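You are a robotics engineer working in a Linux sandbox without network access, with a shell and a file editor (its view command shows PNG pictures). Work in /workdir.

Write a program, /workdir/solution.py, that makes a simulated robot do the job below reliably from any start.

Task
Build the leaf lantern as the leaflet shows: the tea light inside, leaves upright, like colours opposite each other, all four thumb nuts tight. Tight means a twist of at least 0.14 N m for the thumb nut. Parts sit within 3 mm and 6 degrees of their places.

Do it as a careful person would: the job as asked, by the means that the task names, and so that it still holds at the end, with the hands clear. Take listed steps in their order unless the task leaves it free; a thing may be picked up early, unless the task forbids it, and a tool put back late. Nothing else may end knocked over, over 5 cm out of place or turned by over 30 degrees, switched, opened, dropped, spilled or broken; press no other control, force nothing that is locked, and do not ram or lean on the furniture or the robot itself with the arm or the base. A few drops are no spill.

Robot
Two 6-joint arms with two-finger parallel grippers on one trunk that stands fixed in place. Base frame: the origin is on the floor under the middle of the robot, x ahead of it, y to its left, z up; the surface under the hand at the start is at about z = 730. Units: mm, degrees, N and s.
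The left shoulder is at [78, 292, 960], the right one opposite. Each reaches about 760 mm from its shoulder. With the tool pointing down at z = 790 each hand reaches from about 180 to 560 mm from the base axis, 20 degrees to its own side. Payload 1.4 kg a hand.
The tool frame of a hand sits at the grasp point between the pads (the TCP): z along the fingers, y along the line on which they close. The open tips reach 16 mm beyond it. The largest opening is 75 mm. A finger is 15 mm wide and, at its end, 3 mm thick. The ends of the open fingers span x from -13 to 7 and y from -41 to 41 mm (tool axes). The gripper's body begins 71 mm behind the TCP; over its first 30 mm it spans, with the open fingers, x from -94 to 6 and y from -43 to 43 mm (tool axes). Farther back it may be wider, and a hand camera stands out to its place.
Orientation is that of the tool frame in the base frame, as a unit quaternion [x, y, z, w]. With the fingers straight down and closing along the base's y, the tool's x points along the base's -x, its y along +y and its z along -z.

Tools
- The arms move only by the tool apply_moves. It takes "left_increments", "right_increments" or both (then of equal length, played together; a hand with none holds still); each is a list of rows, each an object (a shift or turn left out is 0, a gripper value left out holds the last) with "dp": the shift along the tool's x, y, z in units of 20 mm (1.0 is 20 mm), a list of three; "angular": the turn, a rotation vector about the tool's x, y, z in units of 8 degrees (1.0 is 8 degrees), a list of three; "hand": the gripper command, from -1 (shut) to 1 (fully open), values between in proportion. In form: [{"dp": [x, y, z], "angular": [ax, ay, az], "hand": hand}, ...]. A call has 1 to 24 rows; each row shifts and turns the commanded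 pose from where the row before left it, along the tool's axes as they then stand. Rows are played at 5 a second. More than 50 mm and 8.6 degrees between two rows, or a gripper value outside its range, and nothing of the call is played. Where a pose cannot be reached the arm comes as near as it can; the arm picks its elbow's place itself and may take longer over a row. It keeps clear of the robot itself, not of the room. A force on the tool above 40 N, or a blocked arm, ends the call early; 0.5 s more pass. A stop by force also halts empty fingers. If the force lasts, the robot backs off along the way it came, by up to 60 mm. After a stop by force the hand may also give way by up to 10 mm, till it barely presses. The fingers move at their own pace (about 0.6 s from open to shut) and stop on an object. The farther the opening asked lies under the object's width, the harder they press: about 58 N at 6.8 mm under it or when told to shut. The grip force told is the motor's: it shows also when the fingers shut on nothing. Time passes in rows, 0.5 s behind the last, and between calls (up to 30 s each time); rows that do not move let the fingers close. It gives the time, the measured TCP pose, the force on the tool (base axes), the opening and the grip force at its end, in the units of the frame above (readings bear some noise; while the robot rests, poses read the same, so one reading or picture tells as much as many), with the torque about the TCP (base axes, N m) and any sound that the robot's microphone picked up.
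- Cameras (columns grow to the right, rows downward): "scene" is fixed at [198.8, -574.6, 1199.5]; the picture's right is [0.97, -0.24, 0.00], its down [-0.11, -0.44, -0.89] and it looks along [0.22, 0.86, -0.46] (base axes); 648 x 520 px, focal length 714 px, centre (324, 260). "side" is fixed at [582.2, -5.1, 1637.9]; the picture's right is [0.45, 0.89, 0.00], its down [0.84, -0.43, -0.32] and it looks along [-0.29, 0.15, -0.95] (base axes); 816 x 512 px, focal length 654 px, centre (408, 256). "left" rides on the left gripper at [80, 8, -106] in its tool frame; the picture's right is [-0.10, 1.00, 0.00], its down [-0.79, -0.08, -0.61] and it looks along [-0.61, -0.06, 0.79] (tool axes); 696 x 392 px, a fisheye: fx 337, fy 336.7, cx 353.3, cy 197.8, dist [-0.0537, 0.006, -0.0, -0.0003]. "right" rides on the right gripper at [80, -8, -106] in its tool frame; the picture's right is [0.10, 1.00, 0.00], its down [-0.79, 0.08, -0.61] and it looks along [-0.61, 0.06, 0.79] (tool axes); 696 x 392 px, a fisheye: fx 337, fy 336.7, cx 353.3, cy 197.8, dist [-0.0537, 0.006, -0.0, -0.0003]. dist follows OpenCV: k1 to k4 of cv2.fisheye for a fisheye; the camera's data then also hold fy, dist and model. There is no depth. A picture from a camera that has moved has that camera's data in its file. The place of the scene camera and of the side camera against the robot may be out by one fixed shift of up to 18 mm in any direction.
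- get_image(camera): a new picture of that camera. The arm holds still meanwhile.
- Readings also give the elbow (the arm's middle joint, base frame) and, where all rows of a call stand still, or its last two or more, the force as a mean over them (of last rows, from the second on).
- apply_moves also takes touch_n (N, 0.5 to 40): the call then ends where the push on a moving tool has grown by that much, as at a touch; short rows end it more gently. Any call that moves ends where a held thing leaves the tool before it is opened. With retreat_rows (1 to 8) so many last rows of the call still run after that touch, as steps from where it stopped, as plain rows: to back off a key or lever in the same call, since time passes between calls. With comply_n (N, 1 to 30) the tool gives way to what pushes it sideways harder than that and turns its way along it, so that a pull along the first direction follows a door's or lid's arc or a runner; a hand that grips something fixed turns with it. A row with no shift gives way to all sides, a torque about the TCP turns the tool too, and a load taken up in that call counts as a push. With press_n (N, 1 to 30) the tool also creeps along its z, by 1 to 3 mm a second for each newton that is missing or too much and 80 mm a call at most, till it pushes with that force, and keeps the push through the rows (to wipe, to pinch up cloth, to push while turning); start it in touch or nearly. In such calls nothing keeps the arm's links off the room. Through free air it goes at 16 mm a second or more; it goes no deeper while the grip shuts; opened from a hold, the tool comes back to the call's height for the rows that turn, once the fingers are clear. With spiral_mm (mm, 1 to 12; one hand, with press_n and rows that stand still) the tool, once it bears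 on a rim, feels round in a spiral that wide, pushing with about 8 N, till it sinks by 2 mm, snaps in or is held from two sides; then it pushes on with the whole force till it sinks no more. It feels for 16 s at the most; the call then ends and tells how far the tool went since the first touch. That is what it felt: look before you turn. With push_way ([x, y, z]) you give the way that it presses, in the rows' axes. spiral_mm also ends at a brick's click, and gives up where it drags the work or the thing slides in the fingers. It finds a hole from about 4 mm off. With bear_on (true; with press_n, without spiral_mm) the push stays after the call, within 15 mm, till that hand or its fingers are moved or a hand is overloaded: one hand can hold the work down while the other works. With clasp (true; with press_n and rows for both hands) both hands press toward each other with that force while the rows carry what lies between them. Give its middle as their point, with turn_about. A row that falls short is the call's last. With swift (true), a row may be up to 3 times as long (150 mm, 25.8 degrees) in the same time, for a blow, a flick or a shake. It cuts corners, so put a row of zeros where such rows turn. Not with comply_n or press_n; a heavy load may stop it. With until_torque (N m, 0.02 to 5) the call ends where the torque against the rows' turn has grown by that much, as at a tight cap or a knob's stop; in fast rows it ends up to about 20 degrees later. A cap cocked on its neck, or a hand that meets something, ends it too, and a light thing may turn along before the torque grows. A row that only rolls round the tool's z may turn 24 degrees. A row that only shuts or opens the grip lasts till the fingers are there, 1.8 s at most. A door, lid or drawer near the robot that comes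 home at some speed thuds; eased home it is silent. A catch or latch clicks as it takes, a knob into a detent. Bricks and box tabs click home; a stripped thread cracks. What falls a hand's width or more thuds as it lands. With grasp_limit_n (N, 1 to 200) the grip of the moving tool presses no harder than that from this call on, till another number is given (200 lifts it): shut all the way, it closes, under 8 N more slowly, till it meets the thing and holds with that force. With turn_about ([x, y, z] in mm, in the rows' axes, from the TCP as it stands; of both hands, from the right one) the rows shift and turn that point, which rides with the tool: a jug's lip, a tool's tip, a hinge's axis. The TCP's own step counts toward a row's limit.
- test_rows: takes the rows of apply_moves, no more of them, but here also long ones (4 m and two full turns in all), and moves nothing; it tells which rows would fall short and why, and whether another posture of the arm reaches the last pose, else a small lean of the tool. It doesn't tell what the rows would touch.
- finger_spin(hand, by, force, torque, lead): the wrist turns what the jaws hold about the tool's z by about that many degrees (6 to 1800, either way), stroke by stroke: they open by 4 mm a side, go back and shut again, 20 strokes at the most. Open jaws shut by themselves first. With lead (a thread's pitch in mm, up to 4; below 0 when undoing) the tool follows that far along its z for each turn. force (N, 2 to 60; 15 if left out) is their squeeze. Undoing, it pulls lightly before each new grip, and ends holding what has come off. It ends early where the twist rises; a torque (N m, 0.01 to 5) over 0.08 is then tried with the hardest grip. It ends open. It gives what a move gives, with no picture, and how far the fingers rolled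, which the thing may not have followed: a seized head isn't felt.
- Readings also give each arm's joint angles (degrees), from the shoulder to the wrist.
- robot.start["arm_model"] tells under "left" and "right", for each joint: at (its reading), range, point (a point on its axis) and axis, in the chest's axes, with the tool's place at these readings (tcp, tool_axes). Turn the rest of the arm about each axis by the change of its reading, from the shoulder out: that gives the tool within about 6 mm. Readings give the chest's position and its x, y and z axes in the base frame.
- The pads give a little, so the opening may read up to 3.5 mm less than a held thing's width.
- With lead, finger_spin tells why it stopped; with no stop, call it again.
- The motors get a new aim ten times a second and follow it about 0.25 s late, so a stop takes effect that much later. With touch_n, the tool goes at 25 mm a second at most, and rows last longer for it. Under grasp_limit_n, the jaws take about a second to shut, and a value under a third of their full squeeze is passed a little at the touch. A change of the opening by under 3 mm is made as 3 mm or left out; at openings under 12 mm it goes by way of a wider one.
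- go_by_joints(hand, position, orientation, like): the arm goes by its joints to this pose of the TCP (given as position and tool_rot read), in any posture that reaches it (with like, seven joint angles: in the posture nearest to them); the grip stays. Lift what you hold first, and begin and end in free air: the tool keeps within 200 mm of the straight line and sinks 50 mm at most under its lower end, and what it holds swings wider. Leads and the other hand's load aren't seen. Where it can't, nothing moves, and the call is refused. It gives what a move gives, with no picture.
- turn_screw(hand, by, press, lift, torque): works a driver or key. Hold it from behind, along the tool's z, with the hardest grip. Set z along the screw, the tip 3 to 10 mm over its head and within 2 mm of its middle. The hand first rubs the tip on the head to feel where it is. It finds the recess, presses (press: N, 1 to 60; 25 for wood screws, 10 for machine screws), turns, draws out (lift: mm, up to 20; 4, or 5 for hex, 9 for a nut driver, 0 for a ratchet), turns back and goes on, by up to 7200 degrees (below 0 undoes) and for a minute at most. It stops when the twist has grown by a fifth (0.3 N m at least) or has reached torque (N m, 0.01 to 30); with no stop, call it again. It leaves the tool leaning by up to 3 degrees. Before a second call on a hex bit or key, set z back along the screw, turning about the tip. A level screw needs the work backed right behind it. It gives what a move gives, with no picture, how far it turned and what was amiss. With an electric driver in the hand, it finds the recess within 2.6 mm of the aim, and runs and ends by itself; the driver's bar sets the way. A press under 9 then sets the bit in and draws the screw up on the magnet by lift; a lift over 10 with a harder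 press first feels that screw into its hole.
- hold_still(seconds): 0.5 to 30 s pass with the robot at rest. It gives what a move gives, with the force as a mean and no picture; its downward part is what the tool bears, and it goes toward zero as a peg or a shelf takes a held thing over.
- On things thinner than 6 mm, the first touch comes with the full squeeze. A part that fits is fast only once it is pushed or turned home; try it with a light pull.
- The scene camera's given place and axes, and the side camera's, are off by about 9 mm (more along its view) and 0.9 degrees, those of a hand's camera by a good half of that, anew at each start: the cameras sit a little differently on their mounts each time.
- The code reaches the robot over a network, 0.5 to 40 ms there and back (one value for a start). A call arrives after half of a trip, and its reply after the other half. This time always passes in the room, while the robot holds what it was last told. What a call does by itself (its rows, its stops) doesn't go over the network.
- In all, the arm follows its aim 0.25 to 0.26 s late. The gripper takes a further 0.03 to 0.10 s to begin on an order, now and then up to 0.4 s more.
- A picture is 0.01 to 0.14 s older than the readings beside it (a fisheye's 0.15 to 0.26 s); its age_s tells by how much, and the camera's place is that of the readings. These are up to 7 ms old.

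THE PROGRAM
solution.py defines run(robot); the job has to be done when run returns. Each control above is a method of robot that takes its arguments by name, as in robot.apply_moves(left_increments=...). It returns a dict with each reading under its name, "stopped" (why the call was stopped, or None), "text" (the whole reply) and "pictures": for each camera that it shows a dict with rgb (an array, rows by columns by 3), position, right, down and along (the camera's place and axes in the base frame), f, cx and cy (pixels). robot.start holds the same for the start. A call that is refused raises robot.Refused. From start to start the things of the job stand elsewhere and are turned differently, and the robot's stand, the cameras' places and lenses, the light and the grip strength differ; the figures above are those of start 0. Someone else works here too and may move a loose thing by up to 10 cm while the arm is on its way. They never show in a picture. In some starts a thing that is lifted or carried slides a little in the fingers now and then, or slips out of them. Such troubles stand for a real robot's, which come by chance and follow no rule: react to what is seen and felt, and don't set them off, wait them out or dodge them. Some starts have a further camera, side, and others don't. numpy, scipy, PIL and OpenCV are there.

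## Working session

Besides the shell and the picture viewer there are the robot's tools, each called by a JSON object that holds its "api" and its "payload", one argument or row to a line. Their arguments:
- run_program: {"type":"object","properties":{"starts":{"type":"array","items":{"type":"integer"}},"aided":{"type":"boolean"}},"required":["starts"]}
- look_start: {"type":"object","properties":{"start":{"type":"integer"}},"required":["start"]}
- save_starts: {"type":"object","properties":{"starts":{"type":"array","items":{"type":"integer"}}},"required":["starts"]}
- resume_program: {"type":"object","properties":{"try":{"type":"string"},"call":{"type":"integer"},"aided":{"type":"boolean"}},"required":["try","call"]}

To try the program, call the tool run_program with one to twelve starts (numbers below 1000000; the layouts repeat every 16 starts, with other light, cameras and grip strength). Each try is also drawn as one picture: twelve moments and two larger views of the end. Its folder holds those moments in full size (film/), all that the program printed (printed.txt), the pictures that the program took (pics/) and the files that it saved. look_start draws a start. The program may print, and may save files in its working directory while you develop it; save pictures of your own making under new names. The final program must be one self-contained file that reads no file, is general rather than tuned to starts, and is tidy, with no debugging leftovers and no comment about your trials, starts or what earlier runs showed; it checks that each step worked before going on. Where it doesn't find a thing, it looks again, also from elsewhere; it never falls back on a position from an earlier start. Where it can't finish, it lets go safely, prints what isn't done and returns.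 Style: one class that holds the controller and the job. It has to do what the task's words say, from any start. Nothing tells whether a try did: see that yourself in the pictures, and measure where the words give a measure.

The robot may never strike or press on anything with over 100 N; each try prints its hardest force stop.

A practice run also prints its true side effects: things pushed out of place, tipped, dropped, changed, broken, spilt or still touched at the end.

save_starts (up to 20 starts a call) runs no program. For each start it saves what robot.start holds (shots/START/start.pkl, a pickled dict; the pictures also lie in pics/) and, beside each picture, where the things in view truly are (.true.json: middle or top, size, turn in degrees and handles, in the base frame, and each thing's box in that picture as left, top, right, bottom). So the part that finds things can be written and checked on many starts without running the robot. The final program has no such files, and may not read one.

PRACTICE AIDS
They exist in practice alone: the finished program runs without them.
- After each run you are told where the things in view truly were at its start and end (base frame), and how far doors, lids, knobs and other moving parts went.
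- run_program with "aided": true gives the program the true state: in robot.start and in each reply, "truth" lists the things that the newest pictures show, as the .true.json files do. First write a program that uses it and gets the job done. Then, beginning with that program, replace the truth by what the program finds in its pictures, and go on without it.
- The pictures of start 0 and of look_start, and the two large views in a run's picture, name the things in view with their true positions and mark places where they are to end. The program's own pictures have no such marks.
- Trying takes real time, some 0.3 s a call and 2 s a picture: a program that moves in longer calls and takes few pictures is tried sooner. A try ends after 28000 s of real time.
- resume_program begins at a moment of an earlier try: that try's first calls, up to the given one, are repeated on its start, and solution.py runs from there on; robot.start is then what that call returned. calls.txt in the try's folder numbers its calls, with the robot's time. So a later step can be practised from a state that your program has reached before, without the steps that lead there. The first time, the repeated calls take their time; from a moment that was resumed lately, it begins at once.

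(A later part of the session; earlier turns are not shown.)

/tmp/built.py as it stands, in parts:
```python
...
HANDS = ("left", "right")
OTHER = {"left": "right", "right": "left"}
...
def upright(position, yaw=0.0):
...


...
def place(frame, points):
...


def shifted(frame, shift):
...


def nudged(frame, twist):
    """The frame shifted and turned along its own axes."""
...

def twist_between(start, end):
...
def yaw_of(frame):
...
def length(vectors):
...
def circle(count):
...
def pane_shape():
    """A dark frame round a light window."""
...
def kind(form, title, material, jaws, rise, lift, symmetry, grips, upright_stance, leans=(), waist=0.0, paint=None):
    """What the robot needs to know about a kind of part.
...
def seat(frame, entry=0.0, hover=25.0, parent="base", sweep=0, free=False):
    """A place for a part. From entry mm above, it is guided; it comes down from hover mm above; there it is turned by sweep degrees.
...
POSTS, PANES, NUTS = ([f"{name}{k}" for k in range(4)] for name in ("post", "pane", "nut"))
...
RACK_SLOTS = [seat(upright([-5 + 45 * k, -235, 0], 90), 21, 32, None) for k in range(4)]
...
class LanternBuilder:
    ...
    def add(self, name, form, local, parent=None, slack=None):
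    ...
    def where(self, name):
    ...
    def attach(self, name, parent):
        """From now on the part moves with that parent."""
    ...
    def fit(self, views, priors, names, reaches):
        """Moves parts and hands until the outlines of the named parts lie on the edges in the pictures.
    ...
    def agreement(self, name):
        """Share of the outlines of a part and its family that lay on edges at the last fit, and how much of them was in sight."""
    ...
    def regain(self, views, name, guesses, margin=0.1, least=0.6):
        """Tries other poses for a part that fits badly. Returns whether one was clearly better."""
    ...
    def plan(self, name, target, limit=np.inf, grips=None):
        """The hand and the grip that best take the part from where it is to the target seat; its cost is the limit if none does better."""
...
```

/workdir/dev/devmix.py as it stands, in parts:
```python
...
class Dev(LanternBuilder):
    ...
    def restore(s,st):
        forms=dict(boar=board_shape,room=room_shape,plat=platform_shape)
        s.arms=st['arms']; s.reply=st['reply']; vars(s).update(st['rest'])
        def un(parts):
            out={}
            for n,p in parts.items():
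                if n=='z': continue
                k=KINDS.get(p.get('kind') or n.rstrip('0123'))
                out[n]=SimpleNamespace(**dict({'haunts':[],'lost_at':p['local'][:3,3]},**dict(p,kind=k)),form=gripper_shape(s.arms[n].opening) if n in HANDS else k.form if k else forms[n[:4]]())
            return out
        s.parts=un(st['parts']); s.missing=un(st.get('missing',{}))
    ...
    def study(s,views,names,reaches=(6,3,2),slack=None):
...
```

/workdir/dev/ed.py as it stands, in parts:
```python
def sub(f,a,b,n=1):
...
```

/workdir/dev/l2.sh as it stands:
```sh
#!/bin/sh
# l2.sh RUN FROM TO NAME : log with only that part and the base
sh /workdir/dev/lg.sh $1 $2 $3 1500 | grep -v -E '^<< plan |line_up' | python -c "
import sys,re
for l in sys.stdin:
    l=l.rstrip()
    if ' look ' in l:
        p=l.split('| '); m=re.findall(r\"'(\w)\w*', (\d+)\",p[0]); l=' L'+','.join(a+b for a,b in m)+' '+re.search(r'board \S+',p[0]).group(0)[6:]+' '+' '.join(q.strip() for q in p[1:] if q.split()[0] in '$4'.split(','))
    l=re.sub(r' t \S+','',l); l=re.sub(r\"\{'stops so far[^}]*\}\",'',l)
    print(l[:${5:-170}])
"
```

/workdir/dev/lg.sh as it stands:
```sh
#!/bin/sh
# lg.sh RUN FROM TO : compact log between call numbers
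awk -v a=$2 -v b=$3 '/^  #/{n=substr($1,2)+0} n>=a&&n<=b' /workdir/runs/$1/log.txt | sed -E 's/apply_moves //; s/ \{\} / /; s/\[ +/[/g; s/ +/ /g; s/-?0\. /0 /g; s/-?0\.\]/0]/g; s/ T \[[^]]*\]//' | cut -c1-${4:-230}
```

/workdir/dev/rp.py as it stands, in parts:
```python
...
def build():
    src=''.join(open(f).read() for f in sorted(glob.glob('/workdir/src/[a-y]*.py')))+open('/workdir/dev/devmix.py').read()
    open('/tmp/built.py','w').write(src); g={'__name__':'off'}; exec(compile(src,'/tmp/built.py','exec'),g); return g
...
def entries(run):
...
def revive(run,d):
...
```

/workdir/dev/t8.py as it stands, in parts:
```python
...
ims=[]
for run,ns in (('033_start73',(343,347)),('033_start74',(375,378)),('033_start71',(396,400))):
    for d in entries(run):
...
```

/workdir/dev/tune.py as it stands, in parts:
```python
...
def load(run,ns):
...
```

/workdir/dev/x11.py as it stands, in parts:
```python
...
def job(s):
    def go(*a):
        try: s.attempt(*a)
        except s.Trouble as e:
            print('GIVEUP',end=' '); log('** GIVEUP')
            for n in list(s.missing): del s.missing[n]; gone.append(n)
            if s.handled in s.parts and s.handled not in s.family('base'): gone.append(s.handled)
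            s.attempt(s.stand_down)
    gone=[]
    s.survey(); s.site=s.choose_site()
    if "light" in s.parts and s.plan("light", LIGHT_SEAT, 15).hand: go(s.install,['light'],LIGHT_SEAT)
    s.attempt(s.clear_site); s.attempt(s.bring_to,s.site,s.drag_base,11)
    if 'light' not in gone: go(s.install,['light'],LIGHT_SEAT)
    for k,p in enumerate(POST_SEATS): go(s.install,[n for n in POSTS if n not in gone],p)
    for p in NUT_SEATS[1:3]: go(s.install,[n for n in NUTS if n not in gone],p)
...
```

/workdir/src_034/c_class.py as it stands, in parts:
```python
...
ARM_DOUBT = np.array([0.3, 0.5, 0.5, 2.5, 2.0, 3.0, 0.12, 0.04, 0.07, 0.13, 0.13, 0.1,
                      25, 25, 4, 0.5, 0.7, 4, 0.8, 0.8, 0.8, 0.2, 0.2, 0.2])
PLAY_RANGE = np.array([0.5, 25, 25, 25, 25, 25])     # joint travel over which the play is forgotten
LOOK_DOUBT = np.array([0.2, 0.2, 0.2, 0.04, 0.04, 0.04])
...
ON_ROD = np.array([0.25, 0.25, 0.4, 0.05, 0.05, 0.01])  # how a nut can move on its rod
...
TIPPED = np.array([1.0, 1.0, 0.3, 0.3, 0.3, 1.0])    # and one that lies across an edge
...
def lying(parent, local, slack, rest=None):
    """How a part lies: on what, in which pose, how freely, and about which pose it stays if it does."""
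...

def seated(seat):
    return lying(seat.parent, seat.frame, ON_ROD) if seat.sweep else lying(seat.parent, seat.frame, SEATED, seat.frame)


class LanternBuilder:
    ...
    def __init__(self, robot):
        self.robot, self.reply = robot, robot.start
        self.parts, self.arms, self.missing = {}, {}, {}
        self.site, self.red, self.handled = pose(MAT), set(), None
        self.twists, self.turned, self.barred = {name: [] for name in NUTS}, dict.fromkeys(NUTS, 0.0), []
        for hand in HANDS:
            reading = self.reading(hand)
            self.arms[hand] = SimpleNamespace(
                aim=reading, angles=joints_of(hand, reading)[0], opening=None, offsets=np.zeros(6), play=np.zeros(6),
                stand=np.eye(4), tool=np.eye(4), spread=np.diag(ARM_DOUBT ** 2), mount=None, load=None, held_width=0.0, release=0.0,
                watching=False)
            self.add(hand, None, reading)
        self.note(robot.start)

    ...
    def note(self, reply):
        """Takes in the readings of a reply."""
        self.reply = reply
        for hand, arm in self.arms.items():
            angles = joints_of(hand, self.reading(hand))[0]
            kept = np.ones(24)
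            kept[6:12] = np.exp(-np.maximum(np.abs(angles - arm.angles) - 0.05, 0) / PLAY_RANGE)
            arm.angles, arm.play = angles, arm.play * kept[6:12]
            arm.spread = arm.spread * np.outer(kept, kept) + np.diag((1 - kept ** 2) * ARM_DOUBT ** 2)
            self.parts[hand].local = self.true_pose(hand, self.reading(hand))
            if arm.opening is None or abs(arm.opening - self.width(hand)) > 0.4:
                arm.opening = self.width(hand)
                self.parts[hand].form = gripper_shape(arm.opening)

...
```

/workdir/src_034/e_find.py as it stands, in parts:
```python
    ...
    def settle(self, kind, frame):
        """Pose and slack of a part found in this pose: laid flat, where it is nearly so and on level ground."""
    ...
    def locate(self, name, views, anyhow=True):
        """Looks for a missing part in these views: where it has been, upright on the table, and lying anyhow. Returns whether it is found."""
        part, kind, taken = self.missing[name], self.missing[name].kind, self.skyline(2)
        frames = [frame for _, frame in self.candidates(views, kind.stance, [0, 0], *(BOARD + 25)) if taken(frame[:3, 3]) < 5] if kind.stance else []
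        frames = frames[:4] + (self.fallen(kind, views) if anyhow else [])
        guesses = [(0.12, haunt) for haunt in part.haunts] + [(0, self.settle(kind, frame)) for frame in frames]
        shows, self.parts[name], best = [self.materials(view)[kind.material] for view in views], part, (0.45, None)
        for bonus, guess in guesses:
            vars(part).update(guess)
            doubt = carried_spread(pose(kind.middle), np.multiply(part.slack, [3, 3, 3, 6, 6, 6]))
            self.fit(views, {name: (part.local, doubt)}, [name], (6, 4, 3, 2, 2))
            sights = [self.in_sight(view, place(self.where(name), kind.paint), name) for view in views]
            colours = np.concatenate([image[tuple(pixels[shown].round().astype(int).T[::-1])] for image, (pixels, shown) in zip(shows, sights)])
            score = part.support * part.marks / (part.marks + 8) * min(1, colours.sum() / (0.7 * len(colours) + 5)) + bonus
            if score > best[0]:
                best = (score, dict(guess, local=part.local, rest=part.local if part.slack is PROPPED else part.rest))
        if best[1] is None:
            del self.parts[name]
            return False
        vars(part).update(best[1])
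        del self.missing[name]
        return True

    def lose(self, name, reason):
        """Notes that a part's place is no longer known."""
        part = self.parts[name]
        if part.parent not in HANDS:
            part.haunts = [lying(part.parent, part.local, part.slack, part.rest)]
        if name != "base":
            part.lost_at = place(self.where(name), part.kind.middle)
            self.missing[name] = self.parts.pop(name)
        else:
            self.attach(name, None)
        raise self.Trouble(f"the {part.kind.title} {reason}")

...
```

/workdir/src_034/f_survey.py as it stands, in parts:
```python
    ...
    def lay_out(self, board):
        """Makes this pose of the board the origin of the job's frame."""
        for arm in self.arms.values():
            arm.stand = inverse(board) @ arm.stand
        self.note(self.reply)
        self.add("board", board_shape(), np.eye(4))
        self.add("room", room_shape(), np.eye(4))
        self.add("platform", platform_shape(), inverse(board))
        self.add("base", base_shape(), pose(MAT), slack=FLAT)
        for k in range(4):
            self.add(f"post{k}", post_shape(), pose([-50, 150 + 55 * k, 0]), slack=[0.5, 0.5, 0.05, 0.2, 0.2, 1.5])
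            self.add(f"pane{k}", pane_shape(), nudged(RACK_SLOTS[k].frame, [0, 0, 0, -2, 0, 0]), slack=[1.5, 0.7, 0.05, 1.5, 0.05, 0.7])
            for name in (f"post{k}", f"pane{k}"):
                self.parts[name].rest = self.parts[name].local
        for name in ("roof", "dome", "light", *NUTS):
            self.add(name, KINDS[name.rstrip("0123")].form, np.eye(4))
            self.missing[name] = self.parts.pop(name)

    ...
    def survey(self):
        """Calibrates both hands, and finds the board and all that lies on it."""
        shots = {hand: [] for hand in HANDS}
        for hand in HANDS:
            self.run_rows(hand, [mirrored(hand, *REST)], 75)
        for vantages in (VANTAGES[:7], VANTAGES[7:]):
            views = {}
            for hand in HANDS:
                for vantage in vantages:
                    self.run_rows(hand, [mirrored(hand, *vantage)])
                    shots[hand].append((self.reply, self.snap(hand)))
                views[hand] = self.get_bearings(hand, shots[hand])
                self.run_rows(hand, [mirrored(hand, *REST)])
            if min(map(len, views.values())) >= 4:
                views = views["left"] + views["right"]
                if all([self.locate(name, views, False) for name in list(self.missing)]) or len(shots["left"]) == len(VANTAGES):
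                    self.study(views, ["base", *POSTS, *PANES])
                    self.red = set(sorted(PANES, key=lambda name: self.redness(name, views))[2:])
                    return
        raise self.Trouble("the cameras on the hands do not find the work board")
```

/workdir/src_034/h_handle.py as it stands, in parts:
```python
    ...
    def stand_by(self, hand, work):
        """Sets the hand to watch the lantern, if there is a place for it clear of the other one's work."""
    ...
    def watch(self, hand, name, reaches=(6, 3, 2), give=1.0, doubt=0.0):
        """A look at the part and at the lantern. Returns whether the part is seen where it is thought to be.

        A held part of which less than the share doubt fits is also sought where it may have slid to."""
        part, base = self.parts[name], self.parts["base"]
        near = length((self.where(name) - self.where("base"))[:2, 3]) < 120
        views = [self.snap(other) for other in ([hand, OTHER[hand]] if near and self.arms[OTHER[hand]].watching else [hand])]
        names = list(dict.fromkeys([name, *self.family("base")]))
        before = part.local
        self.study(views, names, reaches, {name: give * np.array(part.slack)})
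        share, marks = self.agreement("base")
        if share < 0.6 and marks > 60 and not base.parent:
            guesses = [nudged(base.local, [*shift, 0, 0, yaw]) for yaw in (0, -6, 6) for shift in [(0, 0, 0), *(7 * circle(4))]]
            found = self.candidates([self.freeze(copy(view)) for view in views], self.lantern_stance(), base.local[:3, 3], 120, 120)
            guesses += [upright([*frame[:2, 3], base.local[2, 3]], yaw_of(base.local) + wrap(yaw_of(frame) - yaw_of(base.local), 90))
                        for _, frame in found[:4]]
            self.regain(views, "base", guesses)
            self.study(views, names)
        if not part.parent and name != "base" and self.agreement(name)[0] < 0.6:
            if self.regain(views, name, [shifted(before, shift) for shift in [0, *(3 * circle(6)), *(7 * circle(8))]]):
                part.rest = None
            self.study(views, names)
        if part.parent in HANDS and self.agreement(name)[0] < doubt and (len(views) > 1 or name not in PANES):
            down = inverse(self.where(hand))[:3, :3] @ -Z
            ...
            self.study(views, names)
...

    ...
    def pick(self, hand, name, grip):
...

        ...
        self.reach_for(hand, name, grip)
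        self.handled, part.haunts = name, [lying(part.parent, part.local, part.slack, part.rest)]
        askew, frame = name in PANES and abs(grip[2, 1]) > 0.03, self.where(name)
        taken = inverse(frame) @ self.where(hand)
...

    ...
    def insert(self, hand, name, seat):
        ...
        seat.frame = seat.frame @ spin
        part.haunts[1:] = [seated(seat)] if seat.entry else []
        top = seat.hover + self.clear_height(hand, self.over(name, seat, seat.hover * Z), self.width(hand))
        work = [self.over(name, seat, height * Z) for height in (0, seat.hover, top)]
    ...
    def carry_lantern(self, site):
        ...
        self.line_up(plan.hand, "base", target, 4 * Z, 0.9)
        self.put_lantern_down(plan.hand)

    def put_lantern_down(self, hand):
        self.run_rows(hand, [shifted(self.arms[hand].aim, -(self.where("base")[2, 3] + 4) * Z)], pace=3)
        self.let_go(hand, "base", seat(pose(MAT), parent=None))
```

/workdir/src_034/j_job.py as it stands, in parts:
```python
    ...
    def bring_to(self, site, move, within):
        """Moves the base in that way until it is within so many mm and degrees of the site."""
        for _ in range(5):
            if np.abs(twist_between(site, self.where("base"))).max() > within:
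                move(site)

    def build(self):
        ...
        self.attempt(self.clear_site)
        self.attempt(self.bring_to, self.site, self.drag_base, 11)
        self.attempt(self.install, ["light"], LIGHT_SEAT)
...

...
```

View /workdir/v/a.png

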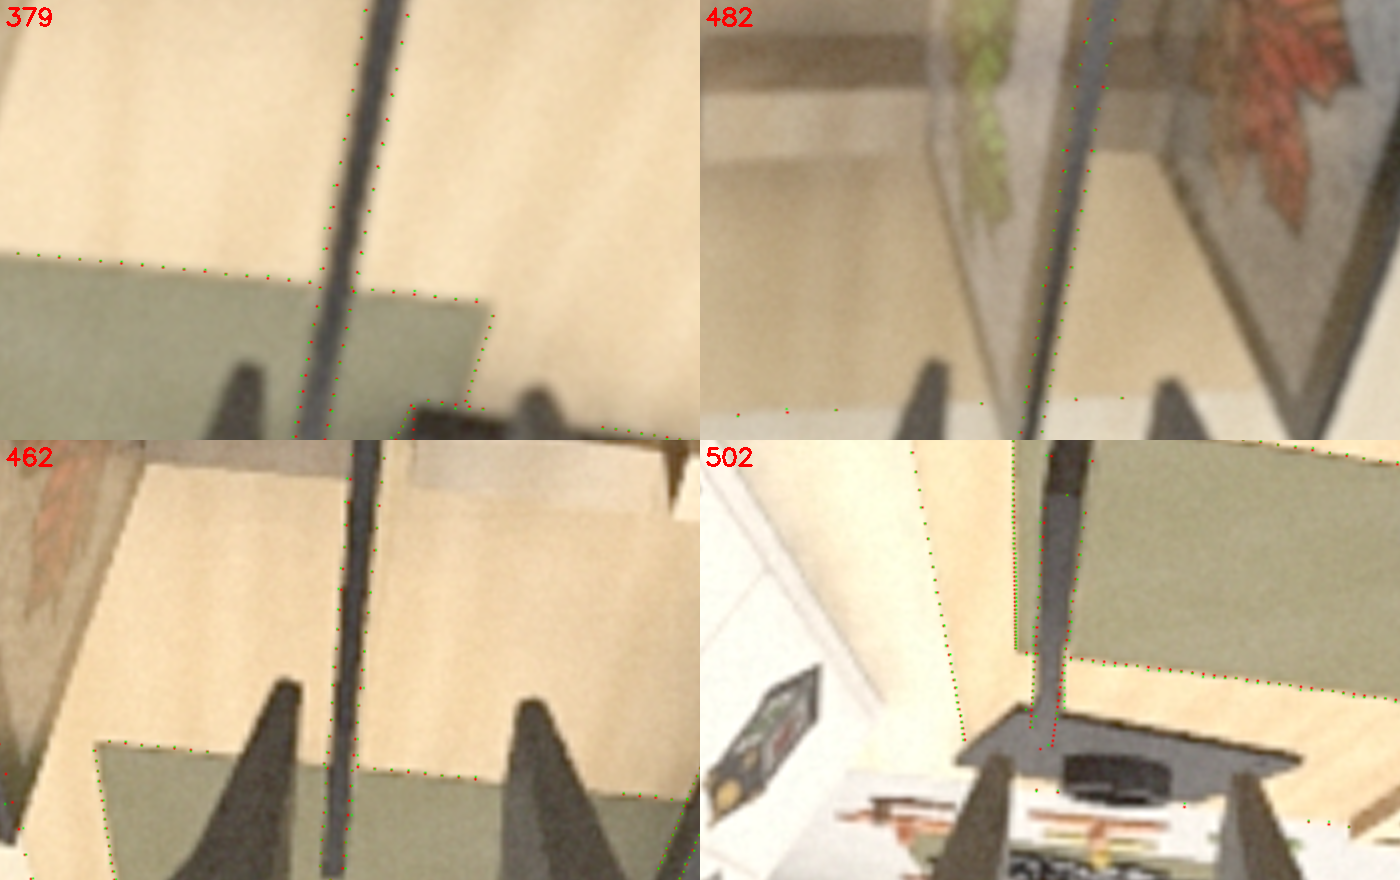

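```bash
cd /workdir/dev; python - <<'E'
from ed import sub
# --- panes lean either way; haunts accumulate
sub('f_survey.py','''            self.add(f"pane{k}", pane_shape(), nudged(RACK_SLOTS[k].frame, [0, 0, 0, -2, 0, 0]), slack=[1.5, 0.7, 0.05, 1.5, 0.05, 0.7])
            for name in (f"post{k}", f"pane{k}"):
                self.parts[name].rest = self.parts[name].local
''','''            self.add(f"pane{k}", pane_shape(), RACK_SLOTS[k].frame, slack=[1.5, 0.7, 0.05, 3, 0.05, 0.7])
            for part in (self.parts[f"post{k}"], self.parts[f"pane{k}"]):
                part.rest = part.local
                part.haunts = [lying(None, frame, part.slack, part.rest) for frame in swayed(part.rest, 3)]
''')
sub('f_survey.py','''                    self.study(views, ["base", *POSTS, *PANES])
''','''                    self.study(views, ["base", *POSTS, *PANES], (10, 6, 3, 2))
''')
sub('c_class.py','''def seated(seat):''','''def swayed(frame, *leans):
    """The frame, leaning by these angles to either side."""
    return [nudged(frame, [0, 0, 0, side * lean, 0, 0]) for lean in leans for side in (-1, 1)]


def seated(seat):''')
sub('h_handle.py','''        if not part.parent and name != "base" and self.agreement(name)[0] < 0.6:
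            if self.regain(views, name, [shifted(before, shift) for shift in [0, *(3 * circle(6)), *(7 * circle(8))]]):
                part.rest = None
            self.study(views, names)
''','''        if not part.parent and name in PANES and self.agreement(name)[0] < 0.85:
            self.regain(views, name, swayed(before if part.rest is None else part.rest, 1, 3, 5), 0.04)
            self.study(views, names)
        elif not part.parent and name != "base" and self.agreement(name)[0] < 0.6:
            if self.regain(views, name, [shifted(before, shift) for shift in [0, *(3 * circle(6)), *(7 * circle(8))]]):
                part.rest = None
            self.study(views, names)
        elif part.slack is ON_ROD and self.agreement(name)[0] < 0.6:
            self.regain(views, name, [shifted(before, shift) for shift in 1.2 * circle(5)])
            self.study(views, names)
''')
sub('h_handle.py','''        self.handled, part.haunts = name, [lying(part.parent, part.local, part.slack, part.rest)]
''','''        self.handled = name
        part.haunts.append(lying(part.parent, part.local, part.slack, part.rest))
''')
sub('h_handle.py','''        part.haunts[1:] = [seated(seat)] if seat.entry else []
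''','''        part.haunts += [seated(seat)] if seat.entry else []
''')
sub('e_find.py','''        if part.parent not in HANDS:
            part.haunts = [lying(part.parent, part.local, part.slack, part.rest)]
        if name != "base":
            part.lost_at = place(self.where(name), part.kind.middle)
            self.missing[name] = self.parts.pop(name)
        else:
            self.attach(name, None)
''','''        if name == "base":
            vars(part).update(lying(None, upright([*self.where(name)[:2, 3], 0.5], yaw_of(self.where(name))), TIPPED))
        else:
            part.haunts += [] if part.parent in HANDS else [lying(part.parent, part.local, part.slack, part.rest)]
            part.lost_at = place(self.where(name), part.kind.middle)
            self.missing[name] = self.parts.pop(name)
''')
sub('e_find.py','''        guesses = [(0.12, haunt) for haunt in part.haunts] + [(0, self.settle(kind, frame)) for frame in frames]
''','''        twins = [self.where(other)[:3, 3] for other in self.parts if self.parts[other].kind is kind]
        guesses = [(0.12, haunt) for haunt in part.haunts if all(length((self.where(haunt["parent"]) @ haunt["local"])[:3, 3] - twin) > 15 for twin in twins)]
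        guesses += [(0, self.settle(kind, frame)) for frame in frames]
''')
# --- a heavy load bends the arm
sub('c_class.py','''                watching=False)''','''                watching=False, laden=False)''')
sub('c_class.py','''            kept = np.ones(24)
            kept[6:12] = np.exp(-np.maximum(np.abs(angles - arm.angles) - 0.05, 0) / PLAY_RANGE)
            arm.angles, arm.play = angles, arm.play * kept[6:12]
            arm.spread = arm.spread * np.outer(kept, kept) + np.diag((1 - kept ** 2) * ARM_DOUBT ** 2)
''','''            kept, laden = np.ones(24), arm.load == "base"
            kept[6:12] = np.exp(-np.maximum(np.abs(angles - arm.angles) - 0.05, 0) / PLAY_RANGE) * (laden == arm.laden)
            arm.angles, arm.play, arm.laden = angles, arm.play * kept[6:12], laden
            arm.spread = arm.spread * np.outer(kept, kept) + np.diag((1 - kept ** 2) * (ARM_DOUBT + laden * SAG_DOUBT) ** 2)
''')
sub('c_class.py','''PLAY_RANGE =''','''SAG_DOUBT = np.r_[np.zeros(7), 0.25, 0.25, 0.25, 0.25, np.zeros(13)]  # more of it under the whole lantern
PLAY_RANGE =''')
sub('h_handle.py','''        self.put_lantern_down(plan.hand)

''','''        self.put_lantern_down(plan.hand)
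        self.stand_by(OTHER[plan.hand], [plan.goal, self.where(plan.hand)])
        self.watch(plan.hand, "base")

''')
sub('j_job.py','''        for _ in range(5):
            if np.abs(twist_between(site, self.where("base"))).max() > within:''','''        for _ in range(4):
            if length(twist_between(site, self.where("base"))) > within:''')
sub('j_job.py','self.drag_base, 11)','self.drag_base, 14)')
sub('dev/x11.py','s.drag_base,11','s.drag_base,14')
sub('dev/devmix.py',"s.arms=st['arms']; s.reply","s.arms=st['arms']; [vars(a).setdefault('laden',False) for a in s.arms.values()]; s.reply")
E
cat > t17.py <<'E'
from rp import *
# first look of each rack pane with the new watch, from the slot's upright pose; carry looks with load doubt
for run in sys.argv[1:]:
    seen=set(); o=[]; last={}
    for k,d in enumerate(entries(run)):
        if d['tag']!='study' or not d['views'][0][0]: continue
        n=d['names'][0]; par=d['state']['parts'][n]['parent']
        if n not in PANES or par or d['views'][0][1] in seen: continue
        seen.add(d['views'][0][1]); s,views=revive(run,d); p=s.parts[n]; V={v.hand:v for v in views}; s.snap=lambda h:V[h]
        p.rest=RACK_SLOTS[int(n[-1])].frame; p.slack=[1.5,.7,.05,3,.05,.7]; first=n not in last
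        if not first: p.local=last[n]
        b=twist_between(p.rest,p.local)[3]
        s.watch(views[0].hand,n,d['reaches'],3 if first else 1); last[n]=p.local; t=twist_between(p.rest,p.local)
        o.append(('| %s(%.1f) '%(n[-1],b) if first else '')+'%.2f:%.1f,%.1f'%(p.support,t[1],t[3]))
    print(run[-2:],*o)
E
(python t17.py 034_start8{0,1,4,6} > /tmp/o1 &  python t17.py 034_start9{0,2,3,5} > /tmp/o2; wait); cat /tmp/o1 /tmp/o2
```

```text
80 | 0(-2.1) 1.00:0.3,-1.6 0.96:0.3,-1.4 0.95:0.0,-1.6 0.98:0.0,-1.5 | 1(-2.0) 0.91:0.3,-1.7 0.96:-0.0,-1.7 0.97:0.0,-1.6 0.99:-0.1,-2.0 | 2(-2.0) 0.94:-0.1,-1.8 0.90:-0.2,-1.8 0.86:-0.3,-1.9 0.98:-0.0,-1.8 | 3(-2.1) 0.97:0.0,-1.8 0.96:0.2,-1.7 0.98:-0.1,-1.8 0.94:-0.0,-1.8
81 | 0(-2.1) 0.98:-0.1,-1.8 1.00:-0.2,-1.8 0.99:-0.2,-1.9 0.97:-0.2,-2.0 | 1(-2.2) 0.99:0.2,-1.7 0.99:-0.1,-1.9 0.98:0.2,-1.8 0.95:-0.3,-1.8 | 2(-2.4) 0.98:0.2,-1.9 0.98:0.1,-1.8 0.99:0.1,-1.9 0.93:-0.3,-2.2 | 3(-2.4) 0.99:0.3,-1.8 0.98:0.3,-1.7 0.99:0.3,-1.8 0.96:-0.1,-1.7
84 | 3(-2.2) 0.95:-0.3,-2.0 0.92:-0.2,-2.0 0.95:-0.1,-1.9 0.97:-0.3,-1.7 | 2(-2.3) 0.89:-0.5,-1.8 0.99:-0.3,-1.8 0.93:-0.5,-1.8 0.97:-1.0,-2.1 | 1(-2.1) 0.98:0.0,-1.5 0.98:-0.4,-1.7 1.00:-0.4,-1.8 0.97:-0.6,-1.9 | 0(-2.1) 0.99:-0.5,-1.7 0.98:-0.5,-1.8 0.97:-0.4,-1.8 0.93:-0.6,-1.8
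86 | 0(-2.0) 1.00:-0.3,-1.8 0.89:-0.3,-1.8 0.90:0.1,-1.8 0.96:-0.3,-1.4 | 1(-1.9) 0.99:-0.6,-1.8 0.99:-0.3,-1.7 0.97:-0.3,-1.8 0.94:-0.6,-1.7 | 2(-2.1) 0.99:-0.2,-1.8 0.98:-0.4,-1.7 1.00:-0.2,-1.8 0.99:-0.0,-1.9 | 3(-2.1) 0.97:0.3,-1.7 0.94:-0.1,-1.8 0.95:-0.1,-1.9 0.90:0.1,-1.7
90 | 0(-2.1) 0.91:-0.1,1.8 0.87:-0.2,1.7 0.96:-0.1,-1.7 0.98:-0.4,-2.2 | 1(-2.2) 0.97:0.1,1.7 0.91:0.3,1.8 0.94:0.0,1.8 0.91:-0.2,0.3 | 2(-2.1) 0.98:-0.0,1.7 0.94:0.0,1.9 0.96:0.0,2.0 0.94:-1.0,1.3 | 3(-2.1) 0.90:-0.1,1.5 0.88:0.1,1.6 0.86:0.1,1.7 0.83:0.0,0.8
92 | 0(-2.1) 0.92:-0.1,1.9 0.91:-0.2,1.6 0.88:0.3,1.9 0.83:0.4,2.0 | 1(-2.4) 0.98:0.0,1.7 0.85:-0.1,1.7 0.77:-0.1,2.0 0.78:-0.2,0.2 | 2(-2.5) 0.94:0.3,1.8 0.93:-0.1,1.8 0.90:-0.2,1.7 | 3(-2.5) 0.94:0.6,3.9 0.65:0.4,1.3
93 | 3(-2.2) 0.92:-0.2,-2.0 0.96:-0.1,-1.9 0.93:-0.1,-1.9 0.91:-0.2,-1.9 | 2(-2.1) 1.00:-0.2,-1.8 0.97:-0.2,-1.9 0.96:-0.1,-1.9 0.94:-0.3,-1.9 | 1(-2.1) 0.99:0.4,-1.5 0.95:-0.0,-1.8 0.92:-0.3,-1.8 0.94:-0.1,-1.7 | 0(-2.1) 1.00:-0.5,-1.9 0.99:-0.1,-1.8 0.99:-0.2,-1.8 0.93:-0.8,-2.1
95 | 0(-2.1) 0.99:0.1,2.0 0.91:-0.0,1.9 0.87:0.0,1.9 0.85:0.2,1.8 | 1(-2.3) 0.90:0.4,2.0 0.89:0.3,1.8 0.90:-0.1,1.8 0.97:0.3,2.3 | 2(-2.5) 0.96:-0.1,2.0 0.96:0.1,1.9 1.00:-0.1,2.0 | 3(-2.6) 0.94:-0.2,2.1 1.00:0.0,2.1 0.98:-0.9,1.9
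```

```bash
cd /workdir; python - <<'E'
import json,glob
for L in range(16):
    T={}
    for f in glob.glob(f'shots/{L}/**/*.true.json',recursive=True):
        d=json.load(open(f)); d=d if isinstance(d,list) else d.get('things',d)
        for t in d: T[t['name']]=t
    if L==0: print([ (k,v) for k,v in T.items() if 'pane' in k][:1], list(T))
    print(L,[(k[:12],(v.get('middle') or v.get('top'))[0]) for k,v in sorted(T.items()) if 'pane' in k or 'rack' in k])
E
cd dev; cat sv.py
```

```text
[('lantern pane', {'name': 'lantern pane', 'centre': [388.0, -113.0, 788.0], 'size': [86.0, 3.0, 98.0], 'yaw': -90.0, 'tilt': 2, 'foot_top_z': [739.0, 837.0], 'box': [121, 148, 181, 191]})] ['battery tea light', 'grooved post', 'lantern pane', 'lantern roof', 'lantern dome', 'thumb nut', 'lantern work board']
from rp import *
import re
for run in sys.argv[1:]:
  for R in sorted(glob.glob(f'/workdir/runs/{run}*')):
    run=os.path.basename(R)
    if not os.path.exists(R+'/states.pkl'): continue
    for d in entries(run):
        if d['tag']=='study' and len(d['views'])>6: break
    else: continue
    s,views=revive(run,d); old={}
    for n in ('roof','dome','light',*NUTS):
        if n in s.parts: old[n]=s.where(n); s.missing[n]=s.parts.pop(n)
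    o=[]
    for n in list(s.missing):
        ok=s.locate(n,views,False)
        if ok:
            p=s.parts[n]; sh=[s.materials(v)[p.kind.material] for v in views]; si=[s.in_sight(v,place(s.where(n),p.kind.paint),n) for v in views]
            c=np.concatenate([im[tuple(px[k].round().astype(int).T[::-1])] for im,(px,k) in zip(sh,si)])
            s.fit(views,{n:(p.local,np.eye(6)*1e-4)},[n],(2,))
            o.append('%s d%.1f s%.2f c%.2f'%(n,min(length((s.where(n)-f)[:3,3]) for f in old.values()),p.support,c.mean()))
        else: o.append(n+' MISSING')
    print(run,*o,sep='|',flush=True)Traceback (most recent call last):
  File "<stdin>", line 8, in <module>
TypeError: 'NoneType' object is not subscriptable
```

```bash
cd /workdir; python - <<'E'
import json,glob
for L in range(16):
    T=set(); B=None
    for f in glob.glob(f'shots/{L}/**/*.true.json',recursive=True):
        d=json.load(open(f)); d=d if isinstance(d,list) else d.get('things',d)
        for t in d:
            if t['name']=='lantern work board': B=t['centre']
            if 'pane' in t['name']: T.add((t['centre'][0],t['tilt'],t['yaw']))
    print(L,B,[(round(x-B[0]+5-45*round((x-B[0]+5)/45),1),t,y) for x,t,y in sorted(T)] if B else T)
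E
```

```text
0 [350.0, 122.0, 745.0] [(-2.0, 2, -90.0), (-2.0, 2, -90.0), (-2.0, 2, -90.0), (-2.0, 2, -90.0)]
1 [450.0, -28.0, 745.0] [(-2.0, 2, -90.0), (-2.0, 2, -90.0), (-2.0, 2, -90.0), (-2.0, 2, -90.0)]
2 None {(447.0, 2, -90.0), (489.0, 1, -90.0), (578.0, 2, -90.0), (446.0, 0, 0.0), (533.0, 2, -90.0)}
3 [400.0, 22.0, 745.0] [(-2.0, 2, -90.0), (-2.0, 2, -90.0), (-2.0, 2, -90.0), (-2.0, 2, -90.0)]
4 [400.0, -28.0, 745.0] [(-2.0, 2, -90.0), (-2.0, 2, -90.0), (-2.0, 2, -90.0), (-2.0, 2, -90.0)]
5 None {(628.0, 2, -90.0), (496.0, 0, 0.0), (583.0, 2, -90.0), (538.0, 2, -90.0), (493.0, 2, -90.0)}
6 [350.0, -28.0, 745.0] [(-1.0, 2, -90.0), (-1.0, 2, -90.0), (-1.0, 2, -90.0), (-1.0, 2, -90.0)]
7 [350.0, 122.0, 745.0] [(-2.0, 2, -90.0), (-2.0, 2, -90.0), (-2.0, 2, -90.0), (-2.0, 2, -90.0)]
8 [450.0, 22.0, 745.0] [(-2.0, 2, -90.0), (-2.0, 2, -90.0), (-2.0, 2, -90.0), (-2.0, 2, -90.0)]
9 [400.0, 72.0, 745.0] [(-2.0, 2, -90.0), (-2.0, 2, -90.0), (-2.0, 2, -90.0), (-2.0, 2, -90.0)]
10 [450.0, 122.0, 745.0] [(-2.0, 2, -90.0), (-2.0, 2, -90.0), (-2.0, 2, -90.0), (-2.0, 2, -90.0)]
11 None {(628.0, 2, -90.0), (496.0, 0, 0.0), (583.0, 2, -90.0), (538.0, 2, -90.0), (493.0, 2, -90.0)}
12 None {(628.0, 2, -90.0), (496.0, 0, 0.0), (583.0, 2, -90.0), (538.0, 2, -90.0), (493.0, 2, -90.0)}
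13 [400.0, -28.0, 745.0] [(-2.0, 2, -90.0), (-2.0, 2, -90.0), (-2.0, 2, -90.0), (-2.0, 2, -90.0)]
14 [350.0, 22.0, 745.0] [(-1.0, 2, -90.0), (-1.0, 2, -90.0), (-1.0, 2, -90.0), (-1.0, 2, -90.0)]
15 None {(628.0, 2, -90.0), (496.0, 0, 0.0), (583.0, 2, -90.0), (538.0, 2, -90.0), (493.0, 2, -90.0)}
```

```bash
cd /workdir/dev; cat > t18.py <<'E'
from rp import *
for run in sys.argv[1:]:
    o=[]
    for k,d in enumerate(entries(run)):
        if d['tag']=='mark': o.append('[M%d]'%d['n'])
        if d['tag']!='study' or not d['views'][0][0]: continue
        if d['names'][0] in PANES: break
        s,views=revive(run,d); s.study(views,d['names'],d['reaches'],d['slack']); r=[]
        for lean in(-1.8,1.8):
            for j,n in enumerate(PANES): s.parts[n].local=nudged(RACK_SLOTS[j].frame,[0,0,0,lean,0,0])
            s.fit(views,{n:(s.parts[n].local,np.diag(np.square([1,.3,.05,.2,.05,.3]))) for n in PANES},PANES,(3,2))
            m=sum(s.parts[n].marks for n in PANES); r.append(sum(s.parts[n].marks*s.parts[n].support for n in PANES)/max(m,1))
        if m>40 and abs(r[0]-r[1])>.1: o.append('%d%s'%(views[0].n,'-' if r[0]>r[1] else '+'))
    print(run[-2:],*o)
E
(python t18.py 034_start95 > /tmp/o1 &  python t18.py 034_start9{0,2} > /tmp/o2; wait); cat /tmp/o1 /tmp/o2
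```

```text
95 [M32] 47- 47- 76- [M77] 93- 93- 106- 108- 110- 114+ 116+ 140+ 140+ 143+ 145+ 148+ [M148] 150+ 152+ 159+ 161+ 161+ 166+ 169+ 171+ 173+ 180+ 197+ [M197] [M197] 200+ 202+ 204+ 207+ 209+ 211+ 211+ 215+ 218+ 221+ 224+ 227+ 230+ 233+ 237+ [M238] 240+ 242+ 244+ 247+ 247+ 249+ 251+ 256+ 259+ 262+ 265+ 268+ 271+ 274+ 277+ 280+ 284+ [M285] 288+ 290+ 292+ 295+ 297+ 300+ 303+ 306+ 309+ 312+ 315+ 318+ 321+ 325+ [M326] 331+ 333+ 335+ 338+ 340+ 342+ 347+ 353+ 356+ 359+ 362+ 365+ 368+ 371+ 375+ [M376]
90 [M32] 35- 38- 40- 42- 45- 47- 51- 51- 57- 61- 64- 68- [M69] 72- 82- 109+ 109+ 118+ 121+ 123+ 125+ 127+ 129+ 131+ 131+ 133+ 135+ 138+ [M138] 141+ 143+ 145+ 148+ 150+ 152+ 154+ 156+ 158+ 160+ 162+ 164+ 166+ 168+ 171+ [M171] [M171] 174+ 176+ 178+ 181+ 183+ 185+ 185+ 190+ 193+ 196+ 199+ 202+ 205+ 208+ 211+ 214+ 218+ [M219] 221+ 223+ 225+ 229+ 231+ 233+ 239+ 242+ 245+ 248+ 251+ 254+ 257+ 261+ [M262] 265+ 267+ 269+ 272+ 274+ 277+ 282+ 285+ 288+ 291+ 294+ 297+ 300+ 304+ [M305] 309+ 311+ 313+ 316+ 318+ 320+ 324+ 327+ 332+ 335+ 338+ 341+ 344+ 347+ 350+ 353+ 356+ 359+ 363+ [M364]
92 [M32] 47- 47- 68- [M69] 71- 74- 76- 78- 80- 82- 84- 84- 86- 88- 91- 115- 134- 136- 138- 142- 144- 147- 147- 149- 151- 154+ [M154] 156+ 158+ 160+ 166+ 168+ 170+ 172+ 174+ 176+ 178+ 180+ 182+ 184+ 186+ 189+ [M189] [M189] 192+ 194+ 196+ 199+ 201+ 203+ 203+ 209+ 212+ 217+ 220+ 223+ 226+ 229+ 232+ 235+ 238+ 242+ [M243] 245+ 247+ 249+ 251+ 253+ 255+ 261+ 266+ 269+ 272+ 275+ 278+ 281+ 284+ 288+ [M289] 292+ 294+ 296+ 298+ 300+ 303+ 309+ 312+ 315+ 318+ 321+ 324+ 327+ 330+ 334+ [M335] 340+ 342+ 344+ 346+ 348+ 350+ 355+ 358+ 361+ 364+ 367+ 370+ 373+ 377+ [M378]
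```

```bash
cd /workdir; sh dev/l2.sh 034_start95 108 116 dome,light,nut0,nut1,nut2,nut3 150; echo; sh dev/l2.sh 034_start92 149 154 dome,light,nut0,nut1,nut2,nut3 150; echo;  sh dev/l2.sh 034_start90 80 109 dome,light,nut0,nut1,nut2,nut3 150
```

```text
 #109 left 3 w 35.0 F [0.3, -0.6, 0.4]
 Ll110 0.96 nut2 0.83/69 [-0.07 0.09 0 0 0 0 ] light 1.00/40 [0 -0.08 0.12 -0.1 -0.04 0 ]
 #111 left 2 w 35.0 F [-0.5, 0.7, 0.3]
 #112 left 2 w 35.0 F [2.4, -0.1, 0.2]
 #113 left 1 {'grasp_limit_n': 200} w 20.4 F [-1.1, 1.6, -1.1]
 Ll114 0.98 nut2 0.77/53 [0.03 -0.89 0 0 0 0 ] light 1.00/40 [0.02 0.01 0.01 0.02 0.01 0 ]
 #115 left 5 w 20.4 F [-0.7, 0.4, -0.8]
 Ll116 0.92 nut2 0.90/52 [0.28 0.45 0.59 -0.26 0.06 -0.02] light 0.95/41 [-0.07 0.07 -0.12 0.1 0.05 0 ]
>> insert left nut2 seat<[-136.2 174.8 0 ] z[0 0 1.] yaw -0>
>> travel left <[-136.18 174.79 65.08] z[0.08 -0.15 -0.99] yaw 120>

 #150 left 4 w 19.6 F [-2.4, 1.3, 3.0]
 Ll151 1.00 nut3 0.88/49 [-0.07 -0.11 -0.07 -0.11 0.11 0.01] light 0.27/13 [-0.02 -0.02 -0.02 0.01 0 0 ]
<< offset nut3 [-0.94 -0.96 0.37] 0.0s
<< offset nut3 [-0.94 -0.96 0.37] 0.0s
<< offset nut3 [-0.94 -0.96 0.37] 0.0s
<< offset nut3 [-0.94 -0.96 0.37] 0.0s
<< offset nut3 [-0.94 -0.96 0.37] 0.0s
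<< offset nut3 [-0.94 -0.96 0.37] 0.0s
<< offset nut3 [-0.94 -0.96 0.37] 0.0s
<< offset nut3 [-0.94 -0.96 0.37] 0.0s
>> let_go left nut3 seat<[7.8 174.8 0.06] z[0 0 1.] yaw 117>
 #152 left 1 w 32.6 F [-1.8, -0.5, 3.2]
>> back_off left
 #153 left 4 w 32.6 F [1.5, -1.0, -0.7]
 Ll154 0.98 nut3 0.89/66 [-0.34 -0.54 0 0 0 0 ] light 0.97/31 [0.3 0.44 0.07 -0.05 0.01 0 ]
== MARK 154 clear t=206
>> drag_base <[-92.19 -15.31 0 ] z[0 0 1.] yaw 0>
>> travel right <[3.25 -51.81 152.61] z[0.32 0.12 -0.94] yaw -160> 24

 #81 left 6 w 19.9 F [0.6, -1.2, -0.9]
 Ll82 0.99 nut0 0.88/49 [-0.17 0.11 0.21 -0.14 -0.04 0.02] light 0.92/36 [0.13 -0.09 0.25 0.14 0.09 0 ]
>> insert left nut0 seat<[-136.2 46.8 0 ] z[0 0 1.] yaw -0>
>> travel left <[-136.66 47.01 65.52] z[0.15 -0.09 -0.98] yaw 150>
 #83 left 4 w 19.9 F [1.5, -0.4, -0.7]
 Ll84 0.96 nut0 0.96/49 [0.09 -0.03 -0.08 -0.05 -0.1 0 ]
 #85 left 3 w 19.9 F [-1.7, 0.9, 0.9]
<< follow_board False 0.0s
 Ll86 0.65 nut0 0.96/49 [0.04 -0.04 -0.09 0.04 0.03 0 ]
<< offset nut0 [1.41 0.05 2.27] 0.0s
 #87 left 3 w 19.9 F [0.6, 0.7, 5.1]
<< follow_board False 0.0s
 Ll88 0.48 nut0 0.90/50 [0.06 -0.09 0 -0.16 -0.22 0.01]
<< offset nut0 [0.74 -0.72 -0.57] 0.0s
<< offset nut0 [0.74 -0.72 -0.57] 0.0s
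<< offset nut0 [0.74 -0.72 -0.57] 0.0s
<< offset nut0 [0.74 -0.72 -0.57] 0.0s
<< offset nut0 [0.74 -0.72 -0.57] 0.0s
<< offset nut0 [0.74 -0.72 -0.57] 0.0s
<< offset nut0 [0.74 -0.72 -0.57] 0.0s
<< offset nut0 [0.74 -0.72 -0.57] 0.0s
>> let_go left nut0 seat<[-136.2 46.8 0 ] z[0 0 1.] yaw -0>
 #89 left 1 w 32.0 F [0.0, 0.1, 1.5]
>> back_off left
 #90 left 3 w 32.0 F [1.2, -1.6, -1.0]
 Ll91 0.90 nut0 0.94/66 [-0.44 0.29 0 0 0 0 ]
>> set_aside nut2
<< plan_aside nut2 [{cost=5.62 name=nut2 hand=right grip=<[0 -1.22 21.06] z[0 0.17 -0.98] yaw -90> end=<[-104.2 -241.2 0 ] z[0 0 1.] yaw -0> goal=<[-1
>> pick right nut2 <[0 -1.22 21.06] z[0 0.17 -0.98] yaw -90>
>> travel left <[-161.47 302.66 231.56] z[0.05 0.03 -1. ] yaw 180> clearance=-inf
 #92 left 15 w 32.0 F [0.0, -0.3, 0.6]
>> travel right <[-45.47 -85.13 66.45] z[0.11 0.18 -0.98] yaw -89> 35
 #93 right 24 w 35.0 F [-3.3, -2.2, -0.2]
 #94 right 7 w 35.0 F [-0.2, 0.5, 1.4]
 Lr95 0.95 nut2 0.88/66 [-0.05 0.91 -0.53 0.04 -0.78 0.01] light 0.95/38 [0.37 -0.29 -0.14 -0.1 0.18 0 ]
 #96 right 2 w 35.0 F [-1.3, -1.4, 0.4]
 Lr97 1.00 nut2 0.93/68 [-0.13 -0.13 0.55 -0.11 -0.01 0 ] light 0.97/37 [-0.02 -0.12 -0.09 0.05 -0.02 0 ]
 #98 right 3 w 35.0 F [-0.9, 0.1, 0.3]
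 Lr99 1.00 nut2 0.93/69 [-0.08 0.01 0.05 0.01 0.43 0 ] light 0.92/24 [-0.26 0.22 0.01 0.01 -0.1 0 ]
 #100 right 2 w 35.0 F [-1.4, -0.8, 0.1]
 #101 right 2 w 35.0 F [-1.7, -1.0, -0.3]
 #102 right 2 w 35.0 F [0.8, 1.2, -0.4]
 #103 right 2 w 35.0 F [-0.4, 0.6, -0.4]
 #104 right 1 {'grasp_limit_n': 200} w 20.7 F [-0.6, -0.8, -1.0]
 Lr105 1.00 nut2 0.79/67 [0.24 0.58 0.08 0.06 -0.31 0 ] light 1.00/37 [0.23 -0.17 0.03 0 0.06 0 ]
 #106 right 5 w 20.7 F [0.7, 1.0, -0.2]
 Lr107 0.99 nut2 0.85/66 [-0.16 -0.17 0.22 0.43 0.23 -0.04] light 0.95/38 [0.08 0 0 -0.07 0.09 0 ]
>> insert right nut2 seat<[-104.2 -241.2 0 ] z[0 0 1.] yaw -0>
>> travel right <[-105.65 -241.28 64.89] z[0.17 0 -0.99] yaw -180>
 #108 right 16 w 20.7 F [1.4, 1.1, 0.3]
 Lr109 0.66 nut2 0.79/66 [0.06 -0.48 0.34 -0.56 -0.06 0.01] light 0.97/25 [-0.31 0.06 -0.08 0.13 -0.22 0 ]
<< regain nut2 False 0.4s
 Lr109 0.66 nut2 0.78/67 [0 -0.1 0.08 -0.06 0 0 ] light 0.97/25 [0.01 0 0.01 0 0 0 ]
```

```bash
cd /workdir/dev; (python sv.py 034 2>&1 | sed -E 's/ d0\.[0-9]//g; s/034_start//' > /tmp/o1 & python sv.py 033 2>&1 | sed -E 's/ d0\.[0-9]//g; s/033_start//' > /tmp/o2; wait); cat /tmp/o1 /tmp/o2 | sed -E 's/ c[0-9.]+//g'
```

```text
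80|roof s0.98|dome s0.79|light s0.91|nut0 s0.98|nut1 s0.97|nut2 s0.94|nut3 s0.92
81|roof s0.98|dome s0.84|light s0.75|nut0 s0.93|nut1 s0.90|nut2 s0.91|nut3 s0.88
84|roof s0.98|dome s0.85|light s0.88|nut0 s0.94|nut1 s0.90|nut2 s0.89|nut3 s0.89
85|roof s0.97|dome s0.81|light s0.84|nut0 s0.97|nut1 s0.95|nut2 s0.93|nut3 s0.91
86|roof s0.98|dome s0.94|light s0.89|nut0 s0.94|nut1 s0.93|nut2 s0.93|nut3 s0.91
89|roof s0.99|dome s0.83|light s0.90|nut0 s0.96|nut1 s0.95|nut2 s0.95|nut3 s0.92
90|roof s0.98|dome s0.85|light s0.75|nut0 s0.94|nut1 s0.93|nut2 s0.93|nut3 s0.90
91|roof s0.98|dome s0.72|light s0.82|nut0 s0.93|nut1 s0.93|nut2 s0.91|nut3 s0.91
92|roof s0.96|dome s0.79|light s0.77|nut0 s0.93|nut1 s0.93|nut2 s0.91|nut3 s0.89
93|roof s0.98|dome s0.80|light s0.87|nut0 s0.94|nut1 s0.93|nut2 s0.92|nut3 s0.91
94|roof s0.98|dome s0.87|light s0.88|nut0 s0.95|nut1 s0.93|nut2 s0.92|nut3 s0.89
95|roof s0.96|dome s0.79|light s0.76|nut0 s0.96|nut1 s0.93|nut2 s0.91|nut3 s0.89
64|roof s0.99|dome s0.82|light s0.84|nut0 s0.91|nut1 s0.90|nut2 s0.90|nut3 s0.90
66|roof s0.99|dome s0.86|light s0.90|nut0 s0.96|nut1 s0.92|nut2 s0.91|nut3 s0.90
67|roof s0.98|dome s0.89|light s0.89|nut0 s0.96|nut1 s0.96|nut2 s0.94|nut3 s0.93
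69|roof s0.97|dome s0.81|light s0.81|nut0 s0.97|nut1 s0.95|nut2 s0.94|nut3 s0.91
70|roof s0.98|dome s0.93|light s0.88|nut0 s0.95|nut1 s0.95|nut2 s0.95|nut3 s0.93
71|roof s0.98|dome s0.87|light s0.74|nut0 s0.98|nut1 s0.92|nut2 s0.87|nut3 s0.87
72|roof s0.98|dome s0.81|light s0.92|nut0 s0.92|nut1 s0.92|nut2 s0.91|nut3 s0.90
73|roof s0.98|dome s0.83|light s0.91|nut0 s0.96|nut1 s0.94|nut2 s0.93|nut3 s0.89
74|roof s0.98|dome s0.81|light s0.77|nut0 s0.93|nut1 s0.91|nut2 s0.90|nut3 s0.90
75|roof s0.98|dome s0.79|light s0.81|nut0 s0.92|nut1 s0.92|nut2 s0.92|nut3 s0.90
76|roof s0.97|dome s0.81|light s0.85|nut0 s0.96|nut1 s0.93|nut2 s0.91|nut3 s0.90
79|roof s0.97|dome s0.83|light s0.83|nut0 s0.95|nut1 s0.94|nut2 s0.91|nut3 s0.91
```

```bash
cd /workdir/dev; python rp.py 034_start85 ../v/a.png 1548,3,dome,18 1546,3,dome,18; python rp.py 034_start90 ../v/b.png 1491,3,dome,18; python rp.py 034_start95 ../v/c.png 1546,3,dome,18; python - <<'E'
import cv2,numpy as np
r=lambda n:cv2.imread(f'../v/{n}.png')
cv2.imwrite('../v/a.png',np.vstack([r('a'),np.hstack([r('b')[:,:700],r('c')[:,:700]])]))
E
sh l2.sh 034_start85 1540 1552 dome
```

```text
 #1540 left 13 w 75.0 F [1.0, -0.4, -0.2]
>> pick right dome <[-3.9 -2.25 41.08] z[0.56 0.32 -0.77] yaw -150>
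>> travel right <[-122.22 -287.38 86.08] z[0.64 0.08 -0.77] yaw -173> 28
 #1541 right 17 w 27.6 F [0.1, -0.6, 1.2]
 Lr1542 0.98 dome 0.74/80 [1.63 0.21 0 0 0 0 ]
 #1543 right 2 w 27.6 F [1.6, -0.5, -0.3]
 Lr1544 0.96 dome 0.64/79 [0.31 -0.06 0 0 0 0 ]
 #1545 right 3 w 27.6 F [-1.6, -0.1, 0.9]
 Lr1546 0.69 dome 0.60/70 [-0.89 -0.39 0 0 0 0 ]
 #1547 right 1 {'grasp_limit_n': 200} w 12.4 F [-0.9, 0.4, -0.5]
<< follow_board False 0.1s
 Lr1548 0.53 dome 0.40/71 [-1.37 -0.37 0 0 0 0 ]
<< regain dome True 0.3s
<< follow_board False 0.1s
 Lr1548 0.47 dome 0.73/70 [-0.38 -0.03 0 0 0 0 ]
 #1549 right 5 w 12.4 F [-0.8, -1.5, -1.7]
 Lr1550 0.90 dome 0.71/70 [-0.3 -0.17 0.32 0.21 -0.16 -0.04]
>> insert right dome seat<[0 0 122.8] z[0 0 1.] yaw 0>
>> travel right <[53.24 -0.9 187.5 ] z[0.56 0.32 -0.76] yaw -150>
 #1551 right 18 w 12.4 F [-1.3, -0.6, 0.5]
 Lr1552,l1553 0.97 dome 0.74/102 [0.12 -0.19 -0.19 1. -2.77 0.21]
<< regain dome True 0.9s
 Lr1552,l1553 0.96 dome 0.80/93 [0.08 0 -0.01 -0.14 0.37 -0.02]
```

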